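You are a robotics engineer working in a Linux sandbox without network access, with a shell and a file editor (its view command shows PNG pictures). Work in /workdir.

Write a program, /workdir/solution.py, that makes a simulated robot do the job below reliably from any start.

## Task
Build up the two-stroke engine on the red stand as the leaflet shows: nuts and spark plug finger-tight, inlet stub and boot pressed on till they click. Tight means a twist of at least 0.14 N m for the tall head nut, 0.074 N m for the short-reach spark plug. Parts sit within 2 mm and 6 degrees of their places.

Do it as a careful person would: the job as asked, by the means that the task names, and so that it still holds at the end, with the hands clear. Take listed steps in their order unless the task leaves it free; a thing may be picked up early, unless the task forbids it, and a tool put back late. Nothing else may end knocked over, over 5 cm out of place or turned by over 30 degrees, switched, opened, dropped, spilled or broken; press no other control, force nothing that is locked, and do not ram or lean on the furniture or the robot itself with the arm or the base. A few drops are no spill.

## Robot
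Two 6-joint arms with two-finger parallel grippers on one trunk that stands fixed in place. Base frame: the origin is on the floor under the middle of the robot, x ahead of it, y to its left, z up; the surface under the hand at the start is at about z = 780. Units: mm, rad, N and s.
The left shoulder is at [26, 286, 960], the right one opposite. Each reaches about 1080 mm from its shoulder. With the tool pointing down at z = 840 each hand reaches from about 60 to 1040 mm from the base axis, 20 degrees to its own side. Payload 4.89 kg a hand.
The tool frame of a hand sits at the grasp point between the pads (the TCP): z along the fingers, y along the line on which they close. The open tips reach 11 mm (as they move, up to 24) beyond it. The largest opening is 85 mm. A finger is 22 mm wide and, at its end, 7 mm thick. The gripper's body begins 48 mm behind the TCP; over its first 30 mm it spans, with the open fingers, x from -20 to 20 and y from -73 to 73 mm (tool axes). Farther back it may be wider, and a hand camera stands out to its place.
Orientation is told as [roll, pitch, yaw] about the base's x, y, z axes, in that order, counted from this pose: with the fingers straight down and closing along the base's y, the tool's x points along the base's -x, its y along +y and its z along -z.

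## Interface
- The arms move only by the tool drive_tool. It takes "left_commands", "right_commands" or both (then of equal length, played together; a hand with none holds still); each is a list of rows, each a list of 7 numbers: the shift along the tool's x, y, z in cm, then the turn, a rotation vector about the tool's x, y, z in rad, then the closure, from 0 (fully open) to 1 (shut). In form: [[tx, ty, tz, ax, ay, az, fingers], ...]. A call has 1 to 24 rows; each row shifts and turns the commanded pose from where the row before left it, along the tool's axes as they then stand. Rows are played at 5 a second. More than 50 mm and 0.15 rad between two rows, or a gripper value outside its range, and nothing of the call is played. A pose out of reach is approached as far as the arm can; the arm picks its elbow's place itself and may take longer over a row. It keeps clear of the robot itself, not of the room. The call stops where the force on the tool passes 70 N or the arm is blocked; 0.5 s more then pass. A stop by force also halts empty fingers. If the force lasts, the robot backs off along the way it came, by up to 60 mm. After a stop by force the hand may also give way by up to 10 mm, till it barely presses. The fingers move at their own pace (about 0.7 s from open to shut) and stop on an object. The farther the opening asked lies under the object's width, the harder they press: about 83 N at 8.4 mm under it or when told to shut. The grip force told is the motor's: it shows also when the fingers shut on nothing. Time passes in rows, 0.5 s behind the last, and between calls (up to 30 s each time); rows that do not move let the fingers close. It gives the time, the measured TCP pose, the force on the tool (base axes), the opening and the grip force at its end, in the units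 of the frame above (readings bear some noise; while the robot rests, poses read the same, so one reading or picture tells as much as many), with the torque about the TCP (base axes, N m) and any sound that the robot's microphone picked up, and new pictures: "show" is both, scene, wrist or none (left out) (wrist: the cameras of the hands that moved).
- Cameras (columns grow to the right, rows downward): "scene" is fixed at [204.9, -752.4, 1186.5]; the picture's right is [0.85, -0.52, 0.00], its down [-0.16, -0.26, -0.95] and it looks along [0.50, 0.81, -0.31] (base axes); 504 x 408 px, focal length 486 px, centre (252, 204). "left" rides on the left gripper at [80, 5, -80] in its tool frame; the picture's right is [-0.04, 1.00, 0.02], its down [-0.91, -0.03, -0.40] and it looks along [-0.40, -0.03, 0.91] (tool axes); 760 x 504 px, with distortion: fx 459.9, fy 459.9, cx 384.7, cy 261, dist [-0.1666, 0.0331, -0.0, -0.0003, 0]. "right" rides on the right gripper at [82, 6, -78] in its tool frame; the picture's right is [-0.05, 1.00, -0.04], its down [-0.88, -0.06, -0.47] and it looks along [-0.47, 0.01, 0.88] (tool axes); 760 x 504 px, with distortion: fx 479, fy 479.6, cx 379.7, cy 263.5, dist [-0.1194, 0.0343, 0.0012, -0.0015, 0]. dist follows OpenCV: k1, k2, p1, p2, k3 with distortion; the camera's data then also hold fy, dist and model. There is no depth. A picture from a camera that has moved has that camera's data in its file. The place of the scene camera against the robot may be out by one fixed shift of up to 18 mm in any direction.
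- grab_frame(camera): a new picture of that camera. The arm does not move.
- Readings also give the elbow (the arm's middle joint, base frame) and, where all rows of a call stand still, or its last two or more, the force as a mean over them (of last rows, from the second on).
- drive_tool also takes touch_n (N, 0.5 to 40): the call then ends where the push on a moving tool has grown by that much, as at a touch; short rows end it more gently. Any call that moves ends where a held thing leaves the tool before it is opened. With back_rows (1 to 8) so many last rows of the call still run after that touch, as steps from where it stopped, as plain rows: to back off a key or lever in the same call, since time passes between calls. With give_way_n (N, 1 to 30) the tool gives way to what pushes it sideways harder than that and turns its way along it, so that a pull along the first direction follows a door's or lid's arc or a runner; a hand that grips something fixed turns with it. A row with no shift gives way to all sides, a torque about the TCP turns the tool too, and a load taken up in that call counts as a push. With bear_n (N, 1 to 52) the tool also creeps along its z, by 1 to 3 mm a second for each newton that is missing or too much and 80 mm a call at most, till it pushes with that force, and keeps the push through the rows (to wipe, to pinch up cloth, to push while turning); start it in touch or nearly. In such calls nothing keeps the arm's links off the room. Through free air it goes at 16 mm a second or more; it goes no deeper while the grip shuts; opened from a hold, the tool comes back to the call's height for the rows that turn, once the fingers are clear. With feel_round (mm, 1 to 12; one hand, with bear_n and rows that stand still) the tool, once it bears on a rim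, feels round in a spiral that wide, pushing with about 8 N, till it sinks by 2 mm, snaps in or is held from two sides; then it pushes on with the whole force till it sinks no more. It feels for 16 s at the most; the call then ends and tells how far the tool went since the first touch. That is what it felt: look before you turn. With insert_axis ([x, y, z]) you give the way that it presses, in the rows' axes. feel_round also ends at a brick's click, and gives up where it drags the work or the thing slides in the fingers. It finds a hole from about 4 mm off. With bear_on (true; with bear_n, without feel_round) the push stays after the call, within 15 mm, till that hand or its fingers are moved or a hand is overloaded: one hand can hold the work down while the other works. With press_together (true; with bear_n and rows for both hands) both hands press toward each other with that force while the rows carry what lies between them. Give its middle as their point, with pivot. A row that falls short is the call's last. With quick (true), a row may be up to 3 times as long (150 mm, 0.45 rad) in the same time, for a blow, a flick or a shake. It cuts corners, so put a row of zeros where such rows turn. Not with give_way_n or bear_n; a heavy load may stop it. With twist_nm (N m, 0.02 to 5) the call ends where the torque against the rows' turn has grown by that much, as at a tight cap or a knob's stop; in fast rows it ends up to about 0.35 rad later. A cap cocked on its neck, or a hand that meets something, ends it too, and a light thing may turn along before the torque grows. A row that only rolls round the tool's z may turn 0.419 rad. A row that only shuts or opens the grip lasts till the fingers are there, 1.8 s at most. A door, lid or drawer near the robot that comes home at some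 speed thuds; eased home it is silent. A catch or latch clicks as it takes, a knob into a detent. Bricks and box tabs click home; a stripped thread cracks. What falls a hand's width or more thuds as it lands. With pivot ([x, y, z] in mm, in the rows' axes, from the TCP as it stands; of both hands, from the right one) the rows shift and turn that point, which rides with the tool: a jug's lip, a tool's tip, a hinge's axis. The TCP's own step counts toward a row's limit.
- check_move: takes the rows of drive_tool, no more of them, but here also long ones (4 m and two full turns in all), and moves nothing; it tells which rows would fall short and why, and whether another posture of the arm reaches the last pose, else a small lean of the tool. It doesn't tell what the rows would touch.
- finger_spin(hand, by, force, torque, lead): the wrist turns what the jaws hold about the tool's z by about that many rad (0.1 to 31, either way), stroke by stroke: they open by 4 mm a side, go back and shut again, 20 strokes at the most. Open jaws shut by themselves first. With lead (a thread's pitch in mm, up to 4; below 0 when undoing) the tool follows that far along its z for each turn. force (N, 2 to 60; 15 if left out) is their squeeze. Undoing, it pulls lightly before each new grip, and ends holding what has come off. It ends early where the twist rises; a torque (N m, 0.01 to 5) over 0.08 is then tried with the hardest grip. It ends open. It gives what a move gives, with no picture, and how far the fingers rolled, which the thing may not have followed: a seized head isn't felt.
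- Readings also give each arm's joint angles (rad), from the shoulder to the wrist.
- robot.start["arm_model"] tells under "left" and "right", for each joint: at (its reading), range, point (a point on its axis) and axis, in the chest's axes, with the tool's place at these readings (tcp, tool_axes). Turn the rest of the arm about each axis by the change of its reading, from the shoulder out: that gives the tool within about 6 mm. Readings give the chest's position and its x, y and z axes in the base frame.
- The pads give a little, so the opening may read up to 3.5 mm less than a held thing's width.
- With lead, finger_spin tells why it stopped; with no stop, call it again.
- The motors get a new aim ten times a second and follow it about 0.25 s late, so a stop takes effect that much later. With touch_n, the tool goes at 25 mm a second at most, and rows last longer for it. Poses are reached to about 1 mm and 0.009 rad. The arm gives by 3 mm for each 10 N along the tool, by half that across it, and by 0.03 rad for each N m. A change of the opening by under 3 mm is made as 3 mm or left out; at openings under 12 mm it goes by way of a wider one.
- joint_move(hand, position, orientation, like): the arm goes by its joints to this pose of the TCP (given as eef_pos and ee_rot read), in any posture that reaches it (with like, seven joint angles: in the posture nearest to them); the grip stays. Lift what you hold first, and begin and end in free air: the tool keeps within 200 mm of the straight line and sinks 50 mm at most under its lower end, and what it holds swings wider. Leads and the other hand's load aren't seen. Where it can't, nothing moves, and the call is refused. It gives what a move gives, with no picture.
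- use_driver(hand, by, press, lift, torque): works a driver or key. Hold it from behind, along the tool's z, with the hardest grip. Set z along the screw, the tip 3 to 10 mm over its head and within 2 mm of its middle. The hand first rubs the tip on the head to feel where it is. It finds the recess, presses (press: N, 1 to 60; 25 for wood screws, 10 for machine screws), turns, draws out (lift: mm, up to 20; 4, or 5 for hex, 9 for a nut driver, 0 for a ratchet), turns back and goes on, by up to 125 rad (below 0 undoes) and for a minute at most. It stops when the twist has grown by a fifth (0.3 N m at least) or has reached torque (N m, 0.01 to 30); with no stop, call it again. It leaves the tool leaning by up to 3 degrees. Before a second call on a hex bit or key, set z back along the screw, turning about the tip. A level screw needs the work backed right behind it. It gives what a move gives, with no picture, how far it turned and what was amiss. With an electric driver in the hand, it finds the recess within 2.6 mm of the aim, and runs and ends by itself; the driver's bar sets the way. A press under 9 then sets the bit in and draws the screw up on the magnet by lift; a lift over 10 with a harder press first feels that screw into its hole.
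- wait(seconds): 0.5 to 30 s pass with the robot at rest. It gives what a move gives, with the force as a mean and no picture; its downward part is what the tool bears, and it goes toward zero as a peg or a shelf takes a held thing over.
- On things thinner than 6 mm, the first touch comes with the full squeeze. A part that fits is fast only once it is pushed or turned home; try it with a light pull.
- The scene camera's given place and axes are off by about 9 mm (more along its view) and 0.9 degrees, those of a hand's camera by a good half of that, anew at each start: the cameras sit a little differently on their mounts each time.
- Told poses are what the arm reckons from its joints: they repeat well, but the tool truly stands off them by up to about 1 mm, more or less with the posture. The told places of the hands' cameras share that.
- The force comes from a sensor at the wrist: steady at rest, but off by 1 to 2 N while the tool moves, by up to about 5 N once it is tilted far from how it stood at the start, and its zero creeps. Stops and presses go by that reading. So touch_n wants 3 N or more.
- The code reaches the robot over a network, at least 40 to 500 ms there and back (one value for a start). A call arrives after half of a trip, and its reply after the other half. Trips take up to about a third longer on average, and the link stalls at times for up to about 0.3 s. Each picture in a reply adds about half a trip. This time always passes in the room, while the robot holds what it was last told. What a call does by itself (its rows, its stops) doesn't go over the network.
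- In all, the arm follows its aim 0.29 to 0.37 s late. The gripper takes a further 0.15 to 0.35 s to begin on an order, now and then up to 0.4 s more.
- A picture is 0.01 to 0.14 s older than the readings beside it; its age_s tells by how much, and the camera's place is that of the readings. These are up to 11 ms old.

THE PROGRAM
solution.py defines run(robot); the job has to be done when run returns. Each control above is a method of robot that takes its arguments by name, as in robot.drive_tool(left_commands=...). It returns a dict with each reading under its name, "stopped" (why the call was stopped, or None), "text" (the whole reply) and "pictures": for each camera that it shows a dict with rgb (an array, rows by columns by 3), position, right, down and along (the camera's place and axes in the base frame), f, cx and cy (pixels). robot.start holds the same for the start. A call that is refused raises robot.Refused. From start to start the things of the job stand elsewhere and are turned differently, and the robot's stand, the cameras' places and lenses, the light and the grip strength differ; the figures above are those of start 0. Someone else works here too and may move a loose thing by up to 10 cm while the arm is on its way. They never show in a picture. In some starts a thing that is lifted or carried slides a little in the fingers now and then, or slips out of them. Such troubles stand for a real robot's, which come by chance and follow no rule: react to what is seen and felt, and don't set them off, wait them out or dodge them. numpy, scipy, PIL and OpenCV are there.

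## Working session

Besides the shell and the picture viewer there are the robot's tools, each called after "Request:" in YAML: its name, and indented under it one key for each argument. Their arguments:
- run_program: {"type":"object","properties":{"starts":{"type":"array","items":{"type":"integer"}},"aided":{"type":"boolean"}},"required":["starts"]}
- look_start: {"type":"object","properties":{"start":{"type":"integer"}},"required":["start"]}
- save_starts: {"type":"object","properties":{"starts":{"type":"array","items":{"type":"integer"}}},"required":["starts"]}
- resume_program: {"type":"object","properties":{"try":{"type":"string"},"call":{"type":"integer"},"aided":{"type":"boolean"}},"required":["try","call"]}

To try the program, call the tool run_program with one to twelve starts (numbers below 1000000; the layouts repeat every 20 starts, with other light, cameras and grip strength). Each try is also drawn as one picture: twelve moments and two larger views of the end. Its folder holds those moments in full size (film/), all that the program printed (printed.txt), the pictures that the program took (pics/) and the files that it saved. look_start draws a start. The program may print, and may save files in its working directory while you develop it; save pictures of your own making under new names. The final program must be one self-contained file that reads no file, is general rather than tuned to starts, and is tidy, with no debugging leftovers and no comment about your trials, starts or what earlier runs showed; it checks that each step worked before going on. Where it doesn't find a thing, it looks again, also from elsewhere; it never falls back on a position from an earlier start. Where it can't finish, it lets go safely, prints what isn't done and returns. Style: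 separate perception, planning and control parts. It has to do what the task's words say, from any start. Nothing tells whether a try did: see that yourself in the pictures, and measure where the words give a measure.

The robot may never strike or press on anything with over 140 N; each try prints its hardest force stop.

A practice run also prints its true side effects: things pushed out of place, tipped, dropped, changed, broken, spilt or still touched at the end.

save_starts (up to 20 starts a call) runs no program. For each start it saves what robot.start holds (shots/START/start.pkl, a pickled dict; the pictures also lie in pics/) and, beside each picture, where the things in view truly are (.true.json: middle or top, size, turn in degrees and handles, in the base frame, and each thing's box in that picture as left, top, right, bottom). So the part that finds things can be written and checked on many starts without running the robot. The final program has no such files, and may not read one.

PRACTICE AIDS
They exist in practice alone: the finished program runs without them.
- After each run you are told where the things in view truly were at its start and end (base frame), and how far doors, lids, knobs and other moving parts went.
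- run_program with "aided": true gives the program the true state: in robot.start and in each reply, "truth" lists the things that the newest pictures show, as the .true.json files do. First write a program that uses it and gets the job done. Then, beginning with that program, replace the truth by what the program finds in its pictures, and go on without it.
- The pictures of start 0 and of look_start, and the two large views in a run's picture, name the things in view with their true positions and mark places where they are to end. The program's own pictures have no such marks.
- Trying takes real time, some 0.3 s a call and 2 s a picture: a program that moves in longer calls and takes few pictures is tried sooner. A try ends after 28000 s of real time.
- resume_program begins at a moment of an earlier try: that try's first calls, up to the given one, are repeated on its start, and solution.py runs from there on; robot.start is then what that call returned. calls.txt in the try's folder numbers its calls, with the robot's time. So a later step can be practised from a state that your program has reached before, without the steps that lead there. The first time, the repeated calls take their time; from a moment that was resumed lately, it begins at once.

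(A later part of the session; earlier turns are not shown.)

Request:
run_program:
  starts: [0,1,2,3,4,5,6,7,8,10]
  aided: true

```text
start 0: the program ran to its end; ended at 1611 s after 870 calls; force stops 0; side effects: none; picture: runs/021_start0/film.png
truly, at the start (base frame, mm): reed valve block middle [718.0, -296.0, 807.0], turned 49.0 degrees; green base gasket middle [505.0, 196.0, 805.0], turned -84.0 degrees; finned cylinder barrel middle [694.0, 203.0, 827.0], turned 115.0 degrees; copper head gasket middle [492.0, 323.0, 805.0], turned -73.0 degrees; cylinder head middle [610.0, 332.0, 812.0], turned -160.0 degrees; hollow dowel middle [523.0, -208.0, 795.0], turned -127.0 degrees; head washer middle [541.0, -138.0, 798.0], turned 108.0 degrees; hollow dowel middle [731.0, -113.0, 795.0], turned -176.0 degrees; head washer middle [544.0, -180.0, 798.0], turned 67.0 degrees; head washer middle [547.0, -222.0, 798.0], turned 98.0 degrees; head washer middle [549.0, -262.0, 798.0], turned 91.0 degrees; rubber inlet stub middle [614.0, -338.0, 795.0], turned 27.0 degrees; tall head nut middle [668.0, -314.0, 794.0], turned -6.0 degrees; tall head nut middle [607.0, -119.0, 795.0], turned -170.0 degrees; tall head nut middle [754.0, -249.0, 795.0], turned -152.0 degrees; tall head nut middle [665.0, -173.0, 795.0], turned -114.0 degrees
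truly, at the end (base frame, mm): reed valve block middle [646.0, -34.0, 851.0], turned 98.0 degrees; finned cylinder barrel middle [637.0, 29.0, 893.0], turned 8.0 degrees; cylinder head middle [637.0, 35.0, 942.0], turned 98.0 degrees; head washer middle [666.0, 12.0, 949.0], turned 99.0 degrees; head washer middle [606.0, 57.0, 949.0], turned 95.0 degrees; head washer middle [658.0, 65.0, 949.0], turned 123.0 degrees; rubber inlet stub middle [646.0, -34.0, 874.0], turned 109.0 degrees; tall head nut middle [606.0, 57.0, 959.0], turned 36.0 degrees; tall head nut middle [614.0, 5.0, 959.0], turned 63.0 degrees; tall head nut middle [658.0, 65.0, 959.0], turned 40.0 degrees; tall head nut middle [666.0, 13.0, 959.0], turned 18.0 degrees; short-reach spark plug middle [637.0, 35.0, 961.0], turned 59.0 degrees; spark plug boot middle [636.0, 35.0, 987.0], turned -160.0 degrees
 F[ 2.2 -0.5  2.5] Tz-0.20 w17.9/29  
      1510 to4.5 d[ 0.3 -0.2 -5.4] F[ 2.2 -0.1  1.5] Tz-0.22 w17.9/29  
    lower aim [-0.25 -0.43] left -2.9 meets 18.6 fall 0.0
      1520 to5 d[  0.2   0.  -28.9] F[-1.1 -0.5  0.4] Tz0.03 w0.0/66  
  the boot did not click
    follow 0.57 [ 0.4  -0.29  0.  ] 0.01
    seat #142 0.77 [-0.07  0.1  -2.21] y4.4 t0.2
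      1542 to5 d[  0.5  -0.3 -28.9] F[-0.9 -0.4 -0.3] Tz0.02 w0.0/67  
  the boot did not click
    follow 0.58 [ 0.1  -0.02  0.  ] -0.00
    seat #144 0.76 [-0.04  0.2  -2.07] y-1.1 t0.2
      1566 to5 d[  0.   -0.1 -29. ] F[-1.1 -0.4  0.7] Tz0.03 w0.0/64  
  the boot did not click
    follow 0.59 [-0.21  0.17  0.  ] -0.01
    seat #146 0.75 [-0.13  0.27 -2.36] y0.8 t0.2
      1590 to5 d[  0.2   0.  -28.3] F[-1.2 -0.2  0.1] Tz0.02 w0.0/64  
  the boot did not click
    follow 0.60 [-0.09  0.03  0.  ] 0.03
    seat #148 0.79 [ 0.    0.04 -3.  ] y1.5 t0.1
Stopped: the boot does not get onto its seat. Not done: boot.
                                                                                                                                                                                                                                                                                                                                                                                                                                                                                                                                                                                                                                                                                                                                                                                                                                                                                                                                                                                                                                                                                                                                                                                                                                                                                                                                                                                                                                                                                                                                                            
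END real 5355 step 17

start 1: the program ran to its end; ended at 60 s after 22 calls; force stops 0; side effects: none; picture: runs/021_start1/film.png
truly, at the start (base frame, mm): reed valve block middle [552.0, -224.0, 811.0], turned -59.0 degrees; green base gasket middle [341.0, 286.0, 807.0], turned -82.0 degrees; finned cylinder barrel middle [517.0, 318.0, 830.0], turned -86.0 degrees; copper head gasket middle [325.0, 398.0, 806.0], turned -84.0 degrees; cylinder head middle [452.0, 417.0, 813.0], turned -82.0 degrees; head washer middle [373.0, -40.0, 802.0], turned -101.0 degrees; hollow dowel middle [399.0, -118.0, 799.0], turned -106.0 degrees; head washer middle [370.0, -81.0, 802.0], turned -79.0 degrees; head washer middle [368.0, -123.0, 802.0], turned -89.0 degrees; head washer middle [366.0, -164.0, 802.0], turned -75.0 degrees; rubber inlet stub middle [353.0, -56.0, 807.0], turned 102.0 degrees; tall head nut middle [505.0, -254.0, 790.0], turned 133.0 degrees; tall head nut middle [436.0, -203.0, 799.0], turned 41.0 degrees; tall head nut middle [336.0, -272.0, 790.0], turned -51.0 degrees; tall head nut middle [500.0, -108.0, 799.0], turned -163.0 degrees; short-reach spark plug middle [440.0, -56.0, 802.0], turned 145.0 degrees
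truly, at the end (base frame, mm): reed valve block middle [552.0, -224.0, 811.0], turned -59.0 degrees; green base gasket middle [341.0, 286.0, 807.0], turned -82.0 degrees; finned cylinder barrel middle [517.0, 318.0, 830.0], turned -86.0 degrees; copper head gasket middle [325.0, 398.0, 806.0], turned -84.0 degrees; cylinder head middle [452.0, 417.0, 813.0], turned -82.0 degrees; hollow dowel middle [403.0, -214.0, 799.0], turned -170.0 degrees; head washer middle [373.0, -40.0, 802.0], turned -101.0 degrees; hollow dowel middle [399.0, -118.0, 799.0], turned -106.0 degrees; head washer middle [370.0, -81.0, 802.0], turned -79.0 degrees; head washer middle [368.0, -123.0, 802.0], turned -89.0 degrees; head washer middle [366.0, -164.0, 802.0], turned -75.0 degrees; rubber inlet stub middle [353.0, -56.0, 807.0], turned 102.0 degrees; tall head nut middle [505.0, -254.0, 790.0], turned 133.0 degrees; tall head nut middle [436.0, -203.0, 799.0], turned 41.0 degrees; tall head nut middle [336.0, -272.0, 790.0], turned -51.0 degrees; tall head nut middle [500.0, -108.0, 799.0], turned -163.0 degrees
  engine 0.84 [483.42 125.26 780.  ] y-84.6 t0.0 s 0.9506
  cal 5 760 0.16 [ 6.16 -3.73 43.57] [0.35 1.02 1.37]
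  engine 0.32 [482.6  130.14 796.48] y-84.6 t0.0 s 0.8101
Stopped: the tray is not found. Not done: reed block, inlet stub, dowel, dowel, base gasket, barrel, head gasket, head, washer, washer, washer, washer, nut, nut, nut, nut, spark plug, boot.
                                                                                                                                                                                                                                                                                                                                                                                                                                                                                                                                                                                                                                                                                                                                                                                                                                                                                                                                                                                                                                                                                                                                                                                                                                                                                                                                                                                                                                                                                                                                                            
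END real 69 step None

start 2: the program ran to its end; ended at 57 s after 22 calls; force stops 0; side effects: none; picture: runs/021_start2/film.png
truly, at the start (base frame, mm): reed valve block middle [485.0, -211.0, 817.0], turned -2.0 degrees; green base gasket middle [404.0, 149.0, 809.0], turned -88.0 degrees; finned cylinder barrel middle [543.0, 155.0, 837.0], turned -88.0 degrees; copper head gasket middle [399.0, 279.0, 809.0], turned -58.0 degrees; cylinder head middle [553.0, 284.0, 817.0], turned -125.0 degrees; hollow dowel middle [504.0, -393.0, 803.0], turned 127.0 degrees; head washer middle [395.0, -225.0, 806.0], turned 78.0 degrees; hollow dowel middle [584.0, -401.0, 803.0], turned -56.0 degrees; head washer middle [399.0, -272.0, 806.0], turned -63.0 degrees; head washer middle [403.0, -318.0, 806.0], turned -92.0 degrees; head washer middle [407.0, -365.0, 806.0], turned -86.0 degrees; rubber inlet stub middle [457.0, -403.0, 813.0], turned -166.0 degrees; tall head nut middle [538.0, -300.0, 803.0], turned 19.0 degrees; tall head nut middle [385.0, -318.0, 803.0], turned 58.0 degrees; tall head nut middle [549.0, -370.0, 803.0], turned -113.0 degrees; tall head nut middle [535.0, -207.0, 803.0], turned -90.0 degrees
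truly, at the end (base frame, mm): reed valve block middle [485.0, -211.0, 817.0], turned -2.0 degrees; green base gasket middle [404.0, 149.0, 809.0], turned -88.0 degrees; finned cylinder barrel middle [543.0, 155.0, 837.0], turned -88.0 degrees; copper head gasket middle [399.0, 279.0, 809.0], turned -58.0 degrees; cylinder head middle [553.0, 284.0, 817.0], turned -125.0 degrees; hollow dowel middle [504.0, -393.0, 803.0], turned 127.0 degrees; head washer middle [395.0, -225.0, 806.0], turned 78.0 degrees; hollow dowel middle [584.0, -401.0, 803.0], turned -56.0 degrees; head washer middle [399.0, -272.0, 806.0], turned -63.0 degrees; head washer middle [403.0, -318.0, 806.0], turned -92.0 degrees; head washer middle [407.0, -365.0, 806.0], turned -86.0 degrees; rubber inlet stub middle [457.0, -403.0, 813.0], turned -166.0 degrees; tall head nut middle [538.0, -300.0, 803.0], turned 19.0 degrees; tall head nut middle [385.0, -318.0, 803.0], turned 58.0 degrees; tall head nut middle [549.0, -370.0, 803.0], turned -113.0 degrees; tall head nut middle [535.0, -207.0, 803.0], turned -90.0 degrees
  engine 0.73 [470.28 -39.52 780.  ] y-87.1 t0.0 s 1.0670
  cal 5 432 0.17 [ -1.42  12.37 -82.31] [-0.73 -9.96  5.73]
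  engine 0.19 [463.55 -38.62 794.35] y-87.7 t0.0 s 1.0965
Stopped: the tray is not found. Not done: reed block, inlet stub, dowel, dowel, base gasket, barrel, head gasket, head, washer, washer, washer, washer, nut, nut, nut, nut, spark plug, boot.
                                                                                                                                                                                                                                                                                                                                                                                                                                                                                                                                                                                                                                                                                                                                                                                                                                                                                                                                                                                                                                                                                                                                                                                                                                                                                                                                                                                                                                                                                                                                                            
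END real 81 step None

start 3: the program ran to its end; ended at 1600 s after 809 calls; force stops 0; side effects: none; picture: runs/021_start3/film.png
truly, at the start (base frame, mm): reed valve block middle [725.0, -139.0, 791.0], turned 132.0 degrees; green base gasket middle [596.0, 234.0, 795.0], turned -93.0 degrees; finned cylinder barrel middle [775.0, 234.0, 818.0], turned -143.0 degrees; copper head gasket middle [604.0, 350.0, 795.0], turned -89.0 degrees; cylinder head middle [736.0, 358.0, 802.0], turned -81.0 degrees; hollow dowel middle [763.0, -300.0, 787.0], turned 176.0 degrees; head washer middle [547.0, -185.0, 790.0], turned -74.0 degrees; hollow dowel middle [575.0, -180.0, 787.0], turned -83.0 degrees; head washer middle [548.0, -227.0, 790.0], turned 96.0 degrees; head washer middle [548.0, -268.0, 790.0], turned 87.0 degrees; head washer middle [548.0, -309.0, 790.0], turned 113.0 degrees; rubber inlet stub middle [722.0, -291.0, 796.0], turned 72.0 degrees; tall head nut middle [685.0, -362.0, 787.0], turned 113.0 degrees; tall head nut middle [505.0, -352.0, 778.0], turned 175.0 degrees; tall head nut middle [670.0, -260.0, 787.0], turned 77.0 degrees; tall head nut middle [525.0, -202.0, 787.0], turned 48.0 degrees
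truly, at the end (base frame, mm): reed valve block middle [679.0, -54.0, 843.0], turned -93.0 degrees; finned cylinder barrel middle [688.0, 14.0, 885.0], turned 87.0 degrees; cylinder head middle [682.0, 15.0, 934.0], turned -93.0 degrees; head washer middle [548.0, -227.0, 790.0], turned 96.0 degrees; head washer middle [706.0, -13.0, 941.0], turned 113.0 degrees; rubber inlet stub middle [679.0, -54.0, 867.0], turned 145.0 degrees; tall head nut middle [706.0, -13.0, 951.0], turned 152.0 degrees; tall head nut middle [654.0, -10.0, 949.0], turned 72.0 degrees; tall head nut middle [656.0, 42.0, 951.0], turned -157.0 degrees; tall head nut middle [709.0, 40.0, 951.0], turned 148.0 degrees; short-reach spark plug middle [682.0, 15.0, 953.0], turned -104.0 degrees; spark plug boot middle [682.0, 15.0, 978.0], turned -145.0 degrees
0.2/0.2 a1.07 h33 p4 s0 open 8.0 fall 0.0
    again #113 0.74 [ 0.34 -0.39  0.  ] 0 deg
      1519 to4 d[ -0.7   0.2 -19.8] F[-0.2  0.8 -0.2] Tz0.03 w26.5/0  
    hand #114 0.46 [ 0.04 -0.74  0.02] [ 0.4 -0.  -0.7] w16.7/15
    hand #115 0.40 [-0.02 -0.83 -0.01] [ 0.4 -0.  -0.6] w16.7/15
    follow 0.55 [-0.47  0.03 -0.  ] -0.03
      1540 to4.5 d[ 0.1 -0.2 -8.8] F[-0.2  1.4  1.9] Tz-0.13 w19.3/25  
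      1542 to4.5 d[  0.1   0.2 -13.8] F[0.  0.8 1.9] Tz-0.07 w19.3/25  
    lower aim [-0.46  0.11] left -1.2 meets 18.6 fall 0.0
      1554 to5 d[ -0.4   1.2 -28. ] F[0.7 0.4 1.1] Tz0.04 w0.0/31  
  the boot did not click
    follow 0.63 [ 0.22 -0.1  -0.  ] 0.01
    seat #117 0.70 [ 0.04  0.25 -2.47] y-1.8 t0.1
      1580 to5 d[  0.2   0.2 -26.8] F[0.1 0.5 0.9] Tz0.03 w0.0/30  
      1582 be20 d[-0.2  0.1 -1.7] F[-1.4 -0.2 19.2] Tz0.04 w0.0/31  
      1584 heard: snap
    follow 0.63 [ 0.14 -0.01 -0.  ] 0.01
    seat #119 0.71 [ 0.11 -0.15 -3.46] y-2.9 t0.1
boot: on
                                                                                                                                                                                                                                                                                                                                                                                                                                                                                                                                                                                                                                                                                                                                                                                                                                                                                                                                                                                                                                                                                                                                                                                                                                                                                                                                                                                                                                                                                                                                                            
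END real 3866 step 17

start 4: the program ran to its end; ended at 69 s after 26 calls; force stops 0; side effects: none; picture: runs/021_start4/film.png
truly, at the start (base frame, mm): reed valve block middle [701.0, -363.0, 810.0], turned 145.0 degrees; green base gasket middle [654.0, 208.0, 804.0], turned -100.0 degrees; finned cylinder barrel middle [767.0, 167.0, 830.0], turned 107.0 degrees; copper head gasket middle [674.0, 336.0, 803.0], turned -90.0 degrees; cylinder head middle [817.0, 312.0, 811.0], turned -100.0 degrees; hollow dowel middle [773.0, -337.0, 797.0], turned -58.0 degrees; head washer middle [581.0, -205.0, 800.0], turned -93.0 degrees; hollow dowel middle [784.0, -209.0, 797.0], turned -154.0 degrees; head washer middle [575.0, -250.0, 800.0], turned -76.0 degrees; head washer middle [569.0, -295.0, 800.0], turned -110.0 degrees; head washer middle [563.0, -341.0, 800.0], turned 98.0 degrees; rubber inlet stub middle [695.0, -300.0, 806.0], turned -88.0 degrees; tall head nut middle [648.0, -252.0, 797.0], turned 17.0 degrees; tall head nut middle [648.0, -310.0, 797.0], turned -3.0 degrees; tall head nut middle [562.0, -391.0, 797.0], turned -45.0 degrees; tall head nut middle [736.0, -417.0, 797.0], turned 126.0 degrees
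truly, at the end (base frame, mm): reed valve block middle [701.0, -363.0, 810.0], turned 145.0 degrees; green base gasket middle [654.0, 208.0, 804.0], turned -100.0 degrees; finned cylinder barrel middle [767.0, 167.0, 830.0], turned 107.0 degrees; copper head gasket middle [674.0, 336.0, 803.0], turned -90.0 degrees; cylinder head middle [817.0, 312.0, 811.0], turned -100.0 degrees; hollow dowel middle [773.0, -337.0, 797.0], turned -58.0 degrees; head washer middle [581.0, -205.0, 800.0], turned -93.0 degrees; hollow dowel middle [784.0, -209.0, 797.0], turned -154.0 degrees; head washer middle [575.0, -250.0, 800.0], turned -76.0 degrees; head washer middle [569.0, -295.0, 800.0], turned -110.0 degrees; head washer middle [563.0, -341.0, 800.0], turned 98.0 degrees; rubber inlet stub middle [695.0, -300.0, 806.0], turned -88.0 degrees; tall head nut middle [648.0, -252.0, 797.0], turned 17.0 degrees; tall head nut middle [648.0, -310.0, 797.0], turned -3.0 degrees; tall head nut middle [562.0, -391.0, 797.0], turned -45.0 degrees; tall head nut middle [736.0, -417.0, 797.0], turned 126.0 degrees
  engine 0.71 [705.37 -35.74 780.  ] y-95.7 t0.0 s 1.0440
  cal 5 562 0.28 [  0.34  10.04 -61.3 ] [-6.08  6.15  5.03]
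  engine 0.69 [711.31 -31.39 760.68] y-95.8 t0.0 s 1.2549
  cal 10 819 0.31 [-0.1   2.51  1.73] [-4.93  7.27  3.22]
  engine 0.14 [711.23 -31.78 765.73] y-97.7 t0.0 s 1.2020
Stopped: the engine is not seen clearly. Not done: reed block, inlet stub, dowel, dowel, base gasket, barrel, head gasket, head, washer, washer, washer, washer, nut, nut, nut, nut, spark plug, boot.
                                                                                                                                                                                                                                                                                                                                                                                                                                                                                                                                                                                                                                                                                                                                                                                                                                                                                                                                                                                                                                                                                                                                                                                                                                                                                                                                                                                                                                                                                                                                                            
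END real 83 step None

start 5: the program ran to its end; ended at 942 s after 397 calls; force stops 0; side effects: none; picture: runs/021_start5/film.png
truly, at the start (base frame, mm): reed valve block middle [601.0, -326.0, 814.0], turned 4.0 degrees; green base gasket middle [606.0, 187.0, 812.0], turned -101.0 degrees; finned cylinder barrel middle [790.0, 98.0, 833.0], turned -31.0 degrees; copper head gasket middle [631.0, 315.0, 811.0], turned 68.0 degrees; cylinder head middle [755.0, 292.0, 818.0], turned 22.0 degrees; hollow dowel middle [642.0, -355.0, 801.0], turned -168.0 degrees; head washer middle [529.0, -201.0, 804.0], turned 87.0 degrees; hollow dowel middle [606.0, -384.0, 801.0], turned 178.0 degrees; head washer middle [516.0, -240.0, 804.0], turned -112.0 degrees; head washer middle [504.0, -279.0, 804.0], turned 66.0 degrees; rubber inlet stub middle [643.0, -248.0, 810.0], turned -65.0 degrees; tall head nut middle [485.0, -150.0, 793.0], turned -117.0 degrees; tall head nut middle [708.0, -414.0, 793.0], turned -25.0 degrees; tall head nut middle [715.0, -365.0, 796.0], turned -80.0 degrees; short-reach spark plug middle [626.0, -429.0, 804.0], turned 22.0 degrees; spark plug boot middle [526.0, -391.0, 805.0], turned -19.0 degrees
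truly, at the end (base frame, mm): reed valve block middle [658.0, -122.0, 857.0], turned 77.0 degrees; green base gasket middle [606.0, 187.0, 812.0], turned -101.0 degrees; finned cylinder barrel middle [790.0, 98.0, 833.0], turned -31.0 degrees; copper head gasket middle [631.0, 315.0, 811.0], turned 68.0 degrees; cylinder head middle [755.0, 292.0, 818.0], turned 22.0 degrees; hollow dowel middle [642.0, -355.0, 801.0], turned -168.0 degrees; head washer middle [529.0, -201.0, 804.0], turned 87.0 degrees; hollow dowel middle [587.0, -339.0, 800.0], turned 55.0 degrees; head washer middle [516.0, -240.0, 804.0], turned -112.0 degrees; head washer middle [504.0, -279.0, 804.0], turned 66.0 degrees; head washer middle [491.0, -319.0, 804.0], turned 87.0 degrees; rubber inlet stub middle [658.0, -122.0, 880.0], turned 14.0 degrees; tall head nut middle [485.0, -150.0, 793.0], turned -117.0 degrees; tall head nut middle [708.0, -414.0, 793.0], turned -25.0 degrees; tall head nut middle [715.0, -365.0, 796.0], turned -80.0 degrees; tall head nut middle [479.0, -362.0, 801.0], turned 179.0 degrees
n seat [ 642. -354.  802.] 0.5/0.0 a0.50 h10.5 p2.5 s4 open 8.0 fall 0.0
    again #154 0.23 [-0.61 -0.28  0.  ] 0 deg
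  the dowel is gone from its place
  search do69
    plan seat [ 642. -354.  802.] 0.5/0.0 a0.50 h10.5 p2.5 s4 open 8.0 fall 0.0
    again #159 0.24 [ 0.04 -0.52  0.  ] 0 deg
  the dowel is gone from its place
  search do70
    plan seat [ 642. -354.  802.] 0.5/0.0 a0.50 h10.5 p2.5 s4 open 8.0 fall 0.0
    again #164 0.22 [-0.45 -0.37  0.  ] 0 deg
  the dowel is gone from its place
  search do71
    plan seat [ 642. -354.  802.] 0.5/0.0 a0.50 h10.5 p2.5 s4 open 8.0 fall 0.0
    again #169 0.22 [-0.25 -0.16  0.  ] 0 deg
  the dowel is gone from its place
  the dowel could not be taken
    follow 0.63 [0.1  0.03 0.  ] 0.02
    seat #171 0.19 [-0.77  0.18 87.21] y2.2 t0.0
Stopped: the dowel does not get onto its seat. Not done: dowel, dowel, base gasket, barrel, head gasket, head, washer, washer, washer, washer, nut, nut, nut, nut, spark plug, boot.
                                                                                                                                                                                                                                                                                                                                                                                                                                                                                                                                                                                                                                                                                                                                                                                                                                                                                                                                                                                                                                                                                                                                                                                                                                                                                                                                                                                                                                                                                                                                                            
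END real 1010 step 2

start 6: the program ran to its end; ended at 1678 s after 833 calls; force stops 0; side effects: none; picture: runs/021_start6/film.png
truly, at the start (base frame, mm): reed valve block middle [563.0, -161.0, 804.0], turned 179.0 degrees; green base gasket middle [413.0, 226.0, 801.0], turned -100.0 degrees; finned cylinder barrel middle [562.0, 153.0, 823.0], turned -168.0 degrees; copper head gasket middle [433.0, 342.0, 801.0], turned 64.0 degrees; cylinder head middle [552.0, 333.0, 808.0], turned 141.0 degrees; hollow dowel middle [478.0, -267.0, 791.0], turned 82.0 degrees; rubber inlet stub middle [527.0, -234.0, 800.0], turned 32.0 degrees; tall head nut middle [530.0, -361.0, 791.0], turned -7.0 degrees; tall head nut middle [484.0, -208.0, 791.0], turned -73.0 degrees; short-reach spark plug middle [574.0, -304.0, 794.0], turned 13.0 degrees; spark plug boot middle [500.0, -307.0, 794.0], turned -83.0 degrees; long paper towel middle [701.0, -428.0, 778.0], its own corners [[617.0, -341.0, 776.0], [591.0, -437.0, 776.0], [789.0, -473.0, 779.0], [732.0, -369.0, 779.0]], 100% lying open; stand-mounted crankcase middle [502.0, -6.0, 866.0], turned -97.0 degrees; creased paper towel middle [701.0, -493.0, 778.0], its own corners [[647.0, -432.0, 777.0], [660.0, -545.0, 777.0], [777.0, -551.0, 776.0], [774.0, -470.0, 777.0]], 100% lying open; flat paper towel middle [754.0, -383.0, 777.0], its own corners [[689.0, -279.0, 776.0], [641.0, -459.0, 776.0], [815.0, -468.0, 785.0], [869.0, -323.0, 776.0]], 100% lying open; crumpled tissue middle [790.0, -388.0, 785.0]
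truly, at the end (base frame, mm): reed valve block middle [494.0, -62.0, 847.0], turned -97.0 degrees; finned cylinder barrel middle [510.0, 6.0, 889.0], turned 82.0 degrees; cylinder head middle [504.0, 7.0, 938.0], turned 83.0 degrees; rubber inlet stub middle [494.0, -62.0, 870.0], turned 40.0 degrees; tall head nut middle [474.0, -16.0, 955.0], turned 112.0 degrees; tall head nut middle [481.0, 36.0, 955.0], turned -101.0 degrees; tall head nut middle [526.0, -23.0, 955.0], turned -107.0 degrees; short-reach spark plug middle [504.0, 7.0, 957.0], turned -168.0 degrees; spark plug boot middle [504.0, 7.0, 982.0], turned -123.0 degrees
w15.6/8
      1614 to4 d[  1.   -0.1 -20.7] F[-0.9  0.4  0. ] Tz0.02 w15.6/9 STOP 
    plan seat [ 482. -414.  786.] 0.0/0.0 a1.07 h33 p4 s0 open 8.0 fall 0.0
    again #127 0.82 [-0.32 -2.77  0.  ] 1 deg
      1627 to4 d[ -0.2  -0.2 -19.3] F[-0.6  0.8  0.8] Tz0.09 w26.0/0  
    hand #128 0.48 [ 1.8  -2.06 -2.29] [-0.2  0.6 -0.2] w14.3/14
    hand #129 0.30 [-2.63  1.28  5.92] [-0.8  0.3  1.6] w14.3/14
    follow 0.54 [-0.04 -0.18 -0.  ] -0.07
      1644 to4.5 d[ 0.4  0.  -8.6] F[1.5 0.2 1.7] Tz0.11 w18.7/45  
      1646 to4.5 d[ 0.4  0.1 -3.7] F[1.  0.  0.8] Tz0.07 w18.7/44 STOP 
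      1647 be8 d[-0.6  0.  -6.7] F[1.1 0.2 1.3] Tz0.09 w18.7/44  
      1648 to4.5 d[ 0.1  0.  -4.2] F[ 0.6 -0.4  1.3] Tz0.12 w18.7/44  
    lower aim [-0.12 -0.52] left -1.8 meets 18.5 fall 0.0
      1660 to5 d[  0.   -0.1 -28.6] F[-0.7  0.1  1.7] Tz0.03 w0.0/59  
      1662 heard: snap
    follow 0.65 [-0.24  0.   -0.  ] 0.11
    seat #131 0.76 [-0.05  0.04 -3.67] y-0.5 t0.2
boot: on
                                                                                                                                                                                                                                                                                                                                                                                                                                                                                                                                                                                                                                                                                                                                                                                                                                                                                                                                                                                                                                                                                                                                                                                                                                                                                                                                                                                                                                                                                                                                                            
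END real 4671 step 17

start 7: the program ran to its end; ended at 619 s after 349 calls; force stops 0; side effects: none; picture: runs/021_start7/film.png
truly, at the start (base frame, mm): reed valve block middle [600.0, -295.0, 804.0], turned -78.0 degrees; green base gasket middle [579.0, 264.0, 806.0], turned -93.0 degrees; finned cylinder barrel middle [766.0, 282.0, 831.0], turned 125.0 degrees; copper head gasket middle [585.0, 384.0, 806.0], turned -81.0 degrees; cylinder head middle [713.0, 393.0, 814.0], turned 59.0 degrees; hollow dowel middle [634.0, -216.0, 800.0], turned -31.0 degrees; head washer middle [546.0, -74.0, 803.0], turned -101.0 degrees; hollow dowel middle [568.0, -120.0, 800.0], turned 0.0 degrees; head washer middle [541.0, -116.0, 803.0], turned -79.0 degrees; head washer middle [535.0, -158.0, 803.0], turned -112.0 degrees; head washer middle [529.0, -201.0, 803.0], turned -93.0 degrees; rubber inlet stub middle [668.0, -203.0, 809.0], turned -165.0 degrees; tall head nut middle [671.0, -152.0, 800.0], turned -65.0 degrees; tall head nut middle [585.0, -89.0, 800.0], turned -36.0 degrees; tall head nut middle [509.0, -197.0, 800.0], turned -34.0 degrees; tall head nut middle [730.0, -269.0, 800.0], turned 89.0 degrees
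truly, at the end (base frame, mm): reed valve block middle [668.0, 9.0, 858.0], turned 87.0 degrees; green base gasket middle [582.0, 263.0, 806.0], turned -93.0 degrees; finned cylinder barrel middle [766.0, 282.0, 831.0], turned 125.0 degrees; copper head gasket middle [585.0, 384.0, 806.0], turned -81.0 degrees; cylinder head middle [713.0, 393.0, 814.0], turned 59.0 degrees; hollow dowel middle [698.0, 52.0, 877.0], turned 102.0 degrees; head washer middle [546.0, -74.0, 803.0], turned -101.0 degrees; hollow dowel middle [646.0, 110.0, 877.0], turned -64.0 degrees; head washer middle [541.0, -116.0, 803.0], turned -79.0 degrees; head washer middle [535.0, -158.0, 803.0], turned -112.0 degrees; head washer middle [530.0, -201.0, 803.0], turned -93.0 degrees; rubber inlet stub middle [668.0, 9.0, 882.0], turned -91.0 degrees; tall head nut middle [668.0, -154.0, 799.0], turned -146.0 degrees; tall head nut middle [583.0, -92.0, 799.0], turned -118.0 degrees; tall head nut middle [507.0, -200.0, 799.0], turned -119.0 degrees; tall head nut middle [727.0, -269.0, 799.0], turned 170.0 degrees
.74 [ 0.22 -0.14 -0.  ] 0.04
  the hand does not get to its place
      538 to4 d[ -1.2   0.  -19.5] F[-0.5  0.3  0.2] Tz-0.03 w74.2/2  
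    follow 0.60 [-0.61  0.53  0.  ] -0.05
    seat #54 0.18 [0.12 0.27 0.5 ] y0.3 t1.8
    plan seat [580. 263. 805.] 0.9/0.0 a0.00 h0 p3.5 s0 open 8.0 fall 4.7
    again #55 0.78 [0.77 0.21 0.  ] 0 deg
      558 to4 d[ 0.7 -0.8 -7.3] F[0.2 0.1 0.7] Tz-0.03 w82.5/0  
    light w 74.3 asked 73.8 reads 74.2 f 1.5
    hand #56 0.66 [-0.14 -0.29 -0.  ] [-0.  -0.  -0.1] w74.2/1
    hand #57 0.62 [0.12 0.3  0.  ] [-0.  0.  0.] w74.2/2
    follow 0.73 [ 0.34 -0.01  0.  ] -0.03
  the hand does not get to its place
      602 to4 d[ -0.7  -0.6 -20.2] F[-0.4 -0.7 -0.6] Tz-0.03 w74.2/1  
    follow 0.59 [-0.02 -0.4   0.  ] 0.02
    seat #59 0.18 [0.05 0.28 0.35] y0.2 t1.8
Stopped: the base gasket does not get onto its seat. Not done: base gasket, barrel, head gasket, head, washer, washer, washer, washer, nut, nut, nut, nut, spark plug, boot.
                                                                                                                                                                                                                                                                                                                                                                                                                                                                                                                                                                                                                                                                                                                                                                                                                                                                                                                                                                                                                                                                                                                                                                                                                                                                                                                                                                                                                                                                                                                                                            
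END real 771 step 4

start 8: the program ran to its end; ended at 1898 s after 911 calls; force stops 0; side effects: none; picture: runs/021_start8/film.png
truly, at the start (base frame, mm): reed valve block middle [618.0, -159.0, 803.0], turned -12.0 degrees; green base gasket middle [448.0, 185.0, 797.0], turned -79.0 degrees; finned cylinder barrel middle [639.0, 250.0, 824.0], turned 106.0 degrees; copper head gasket middle [424.0, 314.0, 797.0], turned -88.0 degrees; cylinder head middle [552.0, 342.0, 805.0], turned 170.0 degrees; hollow dowel middle [534.0, -162.0, 789.0], turned 66.0 degrees; head washer middle [495.0, -204.0, 792.0], turned -69.0 degrees; hollow dowel middle [571.0, -209.0, 789.0], turned -52.0 degrees; head washer middle [506.0, -250.0, 792.0], turned 112.0 degrees; head washer middle [517.0, -295.0, 792.0], turned 97.0 degrees; head washer middle [529.0, -342.0, 792.0], turned -52.0 degrees; rubber inlet stub middle [759.0, -328.0, 799.0], turned -152.0 degrees; tall head nut middle [565.0, -376.0, 789.0], turned 32.0 degrees; tall head nut middle [692.0, -348.0, 789.0], turned 6.0 degrees; tall head nut middle [601.0, -268.0, 789.0], turned -167.0 degrees; tall head nut middle [748.0, -252.0, 789.0], turned -59.0 degrees
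truly, at the end (base frame, mm): reed valve block middle [617.0, -68.0, 852.0], turned 101.0 degrees; finned cylinder barrel middle [595.0, 7.0, 900.0], turned -79.0 degrees; cylinder head middle [602.0, 9.0, 955.0], turned 100.0 degrees; rubber inlet stub middle [617.0, -68.0, 879.0], turned -67.0 degrees; tall head nut middle [567.0, 33.0, 972.0], turned 144.0 degrees; tall head nut middle [626.0, 44.0, 974.0], turned 77.0 degrees; tall head nut middle [578.0, -26.0, 974.0], turned 1.0 degrees; tall head nut middle [637.0, -15.0, 974.0], turned -75.0 degrees; short-reach spark plug middle [602.0, 9.0, 976.0], turned -143.0 degrees; spark plug boot middle [603.0, 9.0, 1006.0], turned -160.0 degrees
9] F[0.3 1.4 5.2] Tz-0.11 w21.6/26  
      1787 to4.5 d[0.1 0.3 1.2] F[ 0.2 -0.7 -0.6] Tz-0.13 w21.6/27  
    lower aim [-0.42 -0.32] left -3.9 meets 21.0 fall 0.0
      1797 to5 d[ -0.2   0.1 -29.2] F[-0.6  0.8  0. ] Tz0.01 w0.0/32  
  the boot did not click
    follow 0.55 [ 0.15  0.14 -0.  ] -0.02
    seat #139 0.67 [-0.19  0.55 -2.42] y-1.9 t0.2
      1823 to5 d[  0.7  -0.7 -29.1] F[ 0.5  0.4 -0.1] Tz0.01 w0.0/32  
  the boot did not click
    follow 0.56 [ 0.09 -0.07 -0.  ] -0.03
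    seat #141 0.65 [-0.18  0.42 -1.82] y-3.1 t0.2
      1850 to5 d[ -0.3   1.  -27.9] F[ 0.3  0.4 -0.4] Tz0.02 w0.0/30  
  the boot did not click
    follow 0.56 [-0.12  0.1  -0.  ] 0.02
    seat #143 0.68 [-0.09  0.53 -1.96] y-3.0 t0.1
      1877 to5 d[ -1.2   0.3 -28.1] F[ 0.3  0.6 -0.2] Tz0.01 w0.0/31  
  the boot did not click
    follow 0.54 [ 0.02  0.06 -0.  ] -0.06
    seat #145 0.68 [-0.08  0.47 -1.92] y-4.6 t0.3
Stopped: the boot does not get onto its seat. Not done: boot.
                                                                                                                                                                                                                                                                                                                                                                                                                                                                                                                                                                                                                                                                                                                                                                                                                                                                                                                                                                                                                                                                                                                                                                                                                                                                                                                                                                                                                                                                                                                                                            
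END real 4938 step 17

start 10: the program crashed; ended at 351 s after 145 calls; force stops 0; side effects: none; picture: runs/021_start10/film.png
truly, at the start (base frame, mm): reed valve block middle [640.0, -91.0, 797.0], turned 69.0 degrees; green base gasket middle [565.0, 308.0, 801.0], turned -101.0 degrees; finned cylinder barrel middle [740.0, 236.0, 828.0], turned 22.0 degrees; copper head gasket middle [591.0, 423.0, 801.0], turned -105.0 degrees; cylinder head middle [714.0, 397.0, 809.0], turned -101.0 degrees; hollow dowel middle [606.0, -180.0, 794.0], turned -77.0 degrees; head washer middle [465.0, -112.0, 797.0], turned -100.0 degrees; head washer middle [459.0, -158.0, 797.0], turned -95.0 degrees; head washer middle [452.0, -204.0, 797.0], turned 72.0 degrees; head washer middle [446.0, -250.0, 797.0], turned 91.0 degrees; rubber inlet stub middle [534.0, -237.0, 804.0], turned 154.0 degrees; tall head nut middle [518.0, -92.0, 794.0], turned 116.0 degrees; tall head nut middle [616.0, -214.0, 794.0], turned 0.0 degrees; tall head nut middle [543.0, -179.0, 794.0], turned 45.0 degrees; tall head nut middle [586.0, -215.0, 794.0], turned 13.0 degrees; short-reach spark plug middle [585.0, -331.0, 798.0], turned 86.0 degrees
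truly, at the end (base frame, mm): reed valve block middle [650.0, -25.0, 857.0], turned 73.0 degrees; green base gasket middle [565.0, 308.0, 801.0], turned -101.0 degrees; finned cylinder barrel middle [740.0, 236.0, 828.0], turned 22.0 degrees; cylinder head middle [714.0, 397.0, 809.0], turned -101.0 degrees; hollow dowel middle [606.0, -180.0, 794.0], turned -77.0 degrees; hollow dowel middle [653.0, 88.0, 877.0], turned -138.0 degrees; head washer middle [459.0, -158.0, 797.0], turned -95.0 degrees; head washer middle [452.0, -204.0, 797.0], turned 72.0 degrees; head washer middle [446.0, -250.0, 797.0], turned 91.0 degrees; rubber inlet stub middle [650.0, -25.0, 883.0], turned -166.0 degrees; tall head nut middle [518.0, -92.0, 794.0], turned 116.0 degrees; tall head nut middle [616.0, -214.0, 794.0], turned 0.0 degrees; tall head nut middle [543.0, -179.0, 794.0], turned 45.0 degrees; tall head nut middle [586.0, -215.0, 794.0], turned 13.0 degrees; short-reach spark plug middle [585.0, -331.0, 798.0], turned 86.0 degrees; spark plug boot middle [668.0, -275.0, 798.0], turned 38.0 degrees
                                                                                                                                                                                                                                                                                                                                                                                                                                                                                                                                                                                                                                                                                                                                                                                                                                      
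END real 435 step 2
Traceback (most recent call last):
  File "solution.py", line 1909, in run
    try: _run(Spy(robot))
         ~~~~^^^^^^^^^^^^
  File "solution.py", line 1824, in run
    carry_out(fitter, step)
    ~~~~~~~~~^^^^^^^^^^^^^^
  File "solution.py", line 1842, in w
    r=f(*a,**k); after(r,b,*a,**k); return r
  File "solution.py", line 1811, in carry_out
    offset = fitter.inspect(step)
  File "solution.py", line 1570, in inspect
    seen = bench.on_seat(step, views)
  File "solution.py", line 1842, in w
    r=f(*a,**k); after(r,b,*a,**k); return r
  File "solution.py", line 897, in on_seat
    best = best_of([best] + [rated(kind, pose, views, covers) for pose in poses])
                             ~~~~~^^^^^^^^^^^^^^^^^^^^^^^^^^^
  File "solution.py", line 717, in rated
    return Thing(kind, pose, support(kind.shape, pose, views, covers) * likeness(kind, pose, views))
                                                                        ~~~~~~~~^^^^^^^^^^^^^^^^^^^
  File "solution.py", line 606, in likeness
    colours = np.vstack([sample(view.rgb, at)[view.sees(at)] for view, at in zip(views, pixels)])
ValueError: need at least one array to concatenate
```

```bash
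cd /workdir; cat > dev/odd.sh <<'E'
#!/bin/bash
# the non-routine lines of runs
for d in /workdir/runs/$1; do echo "== $(basename $d)"; awk '/^STEP/{s=$2} /^  [a-zA-Z]/&&!/^  (engine|cal|search)/||/thud|crack|DETOUR|^Stopped|Error|left the tool|fe[0-9]/{sub(/^ +/,""); print s": "substr($0,1,'${2:-80}')}' $d/printed.txt | uniq -c | head -${3:-30} | sed 's/^ *1 //'; done
E
chmod +x dev/odd.sh; dev/odd.sh '021_start[03678]'; dev/odd.sh 021_start10;  dev/odd.sh 021_start5 80 8
```

```text
== 021_start0
6: 519 be8,fe3.5 d[-1.6 -0.6  0.1] F[-2.4  0.3  1.8] Tz0.01 w71.5/19 it sank and be
12: the nut has moved
14: the nut has moved
14: 1082 be8,fe3.5 d[-4.  -1.  -4.3] F[0.3 1.5 1.9] Tz-0.17 w13.3/62 it sank and bea
15: the nut has moved
15: 1232 be8,fe3.5 d[ 3.6  2.1 -4.9] F[0.  1.6 1.8] Tz-0.17 w13.3/61 it sank and bea
16: the spark plug has moved
17: the boot has moved
      4 17: the boot did not click
17: Stopped: the boot does not get onto its seat. Not done: boot.
== 021_start3
1: 236  d[-0.1 -0.3 12.4] F[-0.2 -0.8 -0.2] Tz-0.02 w18.7/0 the held thing left the
6: 489 be8,fe3.5 d[-1.3  0.9  0.1] F[-0.8  0.3  0.4] Tz0.03 w71.6/20 it sank and be
10: the washer does not go on
14: plan DETOUR nut [ 504. -353.  778.] 4.9/2.2 a1.57 h10 p1 s0 E open 8.0 fall 0.0
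14: the nut has moved
14: plan DETOUR nut [ 505. -351.  778.] 5.0/2.3 a-1.57 h10 p1 s0 E open 8.0 fall 0.0
15: plan DETOUR nut [ 524. -202.  787.] 4.1/1.3 a1.57 h10 p1.5 s0 open 8.0 fall 0.0
17: the boot did not click
== 021_start6
0: 184 be8,fe3.5 d[ -1.4  -1.1 -23. ] F[ 0.1 -0.1  1.2] Tz0.01 w20.3/57 it sank and
6: 486 be8,fe3.5 d[-0.4  0.5  0. ] F[ 0.2 -0.2  0.7] Tz0.04 w71.5/22 it sank and be
12: the nut has moved
13: the nut has moved
14: plan DETOUR nut [ 420. -245.  791.] 4.5/1.8 a1.57 h10 p1 s0 E open 8.0 fall 0.0
15: plan DETOUR nut [ 530. -361.  791.] 4.5/1.9 a1.57 h10 p1 s0 E open 8.0 fall 0.0
15: the nut has moved
15: the fingers missed the nut
      3 16: the spark plug has moved
17: plan DETOUR boot [ 500. -307.  795.] 4.0/1.9 a1.57 h20 p3 s0 open 8.0 fall 0.0
17: the boot has moved
17: plan DETOUR boot [ 494. -305.  795.] 4.0/1.9 a1.57 h20 p3 s0 open 8.0 fall 0.0
== 021_start7
3: 308 be8,fe3.5 d[ -1.3   2.4 -83.3] F[-0.4  0.5  0.8] Tz-0.01 w9.6/69  
      4 4: the hand does not get to its place
4: Stopped: the base gasket does not get onto its seat. Not done: base gasket, barr
== 021_start8
1: 221  d[-1.   2.4  4.9] F[ 0.2 -0.8  0.3] Tz-0.03 w20.8/0 the held thing left the
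8: 532  d[ 62.5 281.3 179.7] F[ 0.6 -0.1 -0.4] Tz0.00 w8.4/1 the held thing left th
8: stopped in row 20 (right hand): the held thing left the tool; the commanded pose
9: the washer is gone from its place
12: the nut has moved
13: the nut has moved
14: the nut is gone from its place
14: the nut has moved
15: the nut has moved
      4 17: the boot did not click
17: Stopped: the boot does not get onto its seat. Not done: boot.
== 021_start10
0: plan DETOUR reed block [639. -91. 796.] 6.5/3.0 a1.25 h27 p4 s0 open 8.0 fall 0.
0: the reed block is gone from its place
2: File "<frozen runpy>", line 203, in _run_module_as_main
2: File "<frozen runpy>", line 88, in _run_code
2: File "solution.py", line 1909, in run
2: File "solution.py", line 1824, in run
2: File "solution.py", line 1842, in w
2: File "solution.py", line 1811, in carry_out
2: File "solution.py", line 1570, in inspect
2: File "solution.py", line 1842, in w
2: File "solution.py", line 897, in on_seat
2: File "solution.py", line 717, in rated
2: File "solution.py", line 606, in likeness
2: ValueError: need at least one array to concatenate
== 021_start5
1: the inlet stub is gone from its place
      3 2: the dowel is gone from its place
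2: the dowel has moved
2: the fingers don't get down to the dowel
      3 2: the dowel is gone from its place
2: 430 heard: thud
      5 2: the dowel is gone from its place
2: the dowel could not be taken
```

```bash
cd /workdir && awk '/^STEP 12/,/^STEP 13/' runs/021_start3/printed.txt | cut -c1-130; awk '/^STEP 16/,/^STEP 17/' runs/021_start3/printed.txt | cut -c1-130; grep -h "tighten" runs/021_start*/printed.txt | cut -c1-100| tr '\n' ';'; grep -h "^  cal\|^  engine\|^  search" runs/021_start[03678]/printed.txt | cut -c1-100 | head -50
```

```text
STEP 12 nut t 694 call 357 real 996
    plan seat [ 670. -260.  787.] 0.7/0.7 a1.07 h10 p1.5 s0 open 8.0 fall 0.0
    again #83 0.63 [-0.14  0.34 -0.02] 1 deg
      709 to4 d[  0.6   0.8 -15. ] F[-0.1 -1.   2.6] Tz0.06 w21.6/0  
    hand #84 0.65 [0.07 0.2  0.05] [-0.3 -0.   0.6] w13.1/28
    hand #85 0.69 [ 0.28 -0.15  0.16] [-0.2 -0.   0.4] w13.1/28
    follow 0.42 [-0.22  0.06 -0.  ] -0.03
      725 to4.5 d[-0.3  0.5 -5.4] F[-1.4  0.4  1.5] Tz-0.09 w12.8/28 STOP 
    lower aim [ 0.29 -0.05] left 1.4 meets 4.3 fall 0.3
      740 to6 d[  1.3   0.4 -16. ] F[-0.4 -0.5  0.3] Tz0.02 w20.0/0  
      749 tw0.12 d[ 0.4 -0.2 -0.7] F[-0.8  0.3  3.1] Tz0.03 w11.2/19  
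      760 tw0.12 d[-0.1  0.  -0.8] F[2.2 2.8 0.4] Tz0.03 w11.2/19  
      774 tw0.12 d[-0.2  0.2 -0.8] F[ 0.  -0.4  3.2] Tz0.03 w11.2/20  
      788 tw0.12 d[-0.2  0.7 -0.5] F[-0.7  2.6  0.5] Tz0.02 w11.2/20  
      799 tw0.12 d[ 0.1  0.2 -1.1] F[-0.2  0.1  3.5] Tz0.04 w11.5/19  
      811 tw0.12 d[ 0.1 -0.2 -0.8] F[-1.9  1.2  3.4] Tz0.12 w11.2/19  
      820 tw0.12 d[ 0.1 -0.1 -0.1] F[ 1.   0.2 -0.1] Tz-0.10 w11.5/19 STOP 
    tighten True 0.279 
    follow 0.54 [ 0.04 -0.01 -0.  ] 0.12
    seat #87 0.58 [ 0.09 -0.13  0.01] y23.7 t0.3
nut: on
STEP 13 nut t 845 call 432 real 1548
STEP 16 spark plug t 1385 call 705 real 3276
    plan seat [ 623. -353.  790.] 0.2/0.2 a1.07 h42 p4 s0 open 8.0 fall 0.0
    again #108 0.53 [0.28 0.69 0.01] 0 deg
      1395 to4 d[  0.5  -0.4 -16.8] F[ 0.5 -1.1  1.5] Tz-0.03 w20.3/0  
    hand #109 0.53 [ 0.13 -0.36  0.07] [ 0.2 -0.  -0.4] w11.2/41
    hand #110 0.62 [0.15 0.65 0.08] [-0.1 -0.   0.1] w11.2/41
    follow 0.41 [-0.32  0.36 -0.  ] -0.04
      1412 to4.5 d[ 0.4  0.1 -5.5] F[0.8 1.5 4.2] Tz-0.08 w11.2/41  
    lower aim [-0.48 -0.26] left -0.4 meets 2.7 fall 0.0
      1428 to6 d[  0.2   0.1 -26.3] F[0.5 0.1 0.5] Tz0.03 w19.3/0  
      1434 tw0.12 d[-0.1 -0.5 -0.9] F[ 2.4 -1.3  3.4] Tz0.04 w11.2/21  
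      1445 tw0.12 d[ 0.2 -0.3 -1.3] F[ 3.3 -1.6  0. ] Tz0.04 w11.5/21  
      1456 tw0.12 d[ 0.1 -0.6 -0.8] F[ 2.9 -2.   0.1] Tz0.02 w11.5/20  
      1467 tw0.12 d[ 0.4 -0.1 -1.2] F[0.4 0.4 3. ] Tz0.03 w11.5/21  
      1476 tw0.12 d[ 1.2 -0.1 -0.6] F[-1.5 -3.2  0.6] Tz0.04 w11.5/20 STOP 
    tighten True 0.401 
    follow 0.63 [ 0.3  -0.42 -0.  ] 0.02
    seat #112 0.58 [-0.02  0.22 -0.31] y19.7 t0.2
spark plug: on
STEP 17 boot t 1501 call 759 real 3721
    tighten True 0.0 ;    tighten True 0.14 ;    tighten True 0.14 ;    tighten True 0.0 ;    tighten True 0.401 ;    tighten True 0.279 ;    tighten True 0.0 ;    tighten True 0.0 ;    tighten True 0.14 ;    tighten True 0.401 ;    tighten True 0.262 ;    tighten True 0.017 ;    tighten True 1.396 ;    tighten True 0.017 ;    tighten True 0.436 ;    tighten True 3.316 ;    tighten True 0.628 ;    tighten True 0.332 ;    tighten True 0.017 ;    tighten True 0.349 ;  engine 0.80 [634.82  35.33 780.  ] y-82.1 t0.0 s 0.9317
  cal 5 724 0.18 [-2.59  2.12 -6.11] [ 2.02  1.11 -7.85]
  engine 0.74 [636.29  33.7  778.4 ] y-81.6 t0.0 s 0.9466
  cal 10 1417 0.26 [-1.83  3.31 -6.37] [ 3.06 -1.14 -5.38]
  engine 0.73 [636.22  33.75 779.67] y-81.8 t0.0 s 0.9455
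  search bo72 wa86 wa84 wa84 wa84 re76 sp58 do67 in72 nu56 nu56 nu53 nu46 do37
  cal 9 2052 0.19 [ 3.75 -8.27 11.61] [6.11 2.22 4.05]
  search ba83 he85 ba78 he59
  search do32
  search do48
  search do35
  search do47
  search 
  search do63
  engine 0.79 [671.89  11.37 780.  ] y-92.0 t0.0 s 0.9251
  cal 5 816 0.17 [  4.25   4.34 -25.77] [-7.75 -2.89  1.67]
  engine 0.77 [683.31  15.48 763.22] y-92.0 t0.0 s 1.0261
  cal 10 1290 0.20 [4.03 1.32 1.31] [-7.93 -3.78  3.09]
  engine 0.77 [682.43  15.12 771.99] y-92.1 t0.0 s 0.9418
  search do78 bo68 in80 wa87 wa87 wa87 wa87 re74 nu57 sp55 do68 nu53 nu55 nu55
  cal 9 2133 0.15 [-2.44  0.33 -6.09] [0.41 1.23 1.86]
  search ba87 ba92 he92 he60
  engine 0.82 [503.12   6.53 780.  ] y-97.5 t0.0 s 0.9545
  cal 5 1191 0.12 [  1.2    3.16 -37.71] [ 3.24  1.77 -4.81]
  engine 0.79 [503.44   7.34 761.35] y-97.3 t0.0 s 1.0956
  cal 10 1740 0.15 [ 0.88 -2.18 10.88] [ 3.83  2.18 -5.02]
  engine 0.79 [503.47   7.27 776.26] y-97.3 t0.0 s 0.9412
  search bo76 sp63 wa90 wa89 wa88 in78 wa88 nu62 nu62 do73 re75 nu57 nu53 do65
  cal 9 2106 0.20 [ 4.14  2.32 -1.95] [4.82 2.21 1.  ]
  search ba94 ba84 he69 he92
  search nu58
  engine 0.52 [668.59  80.92 780.  ] y-93.0 t0.0 s 0.9806
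  cal 5 881 0.12 [-1.48  0.34  1.1 ] [-7.43  2.69  3.64]
  engine 0.60 [671.78  80.77 784.55] y-93.2 t0.0 s 0.9722
  cal 10 2008 0.17 [-0.91  0.45 -0.44] [-7.1   0.52  5.76]
  engine 0.60 [671.8   80.76 783.82] y-93.4 t0.0 s 0.9779
  search bo79 wa87 wa85 wa85 wa85 in75 re73 nu56 do63 sp50 nu51 nu49 do58 nu48
  cal 9 2005 0.21 [-1.85 -2.92 -1.6 ] [-5.95  3.82 -6.16]
  search ba81 ba86 he84 he62
  engine 0.71 [602.09   7.16 780.  ] y-79.2 t0.0 s 1.0565
  cal 5 948 0.19 [ -1.61   5.3  -37.4 ] [ 5.    8.91 -0.88]
  engine 0.74 [603.08   9.47 759.52] y-79.0 t0.0 s 1.1974
  cal 10 1469 0.23 [-0.56  0.55  0.45] [5.11 6.33 1.99]
  engine 0.74 [602.85   9.27 771.88] y-79.2 t0.0 s 1.0666
  search bo69 do76 wa87 do75 wa87 wa86 wa87 in71 re69 sp48 nu49 nu48 nu51 nu41
  cal 9 2353 0.15 [ 4.26 -0.34  7.17] [ 2.13 -3.5  -0.11]
  search ba90 ba82 he90 he63
  search nu41
  search nu33
  search nu37
```

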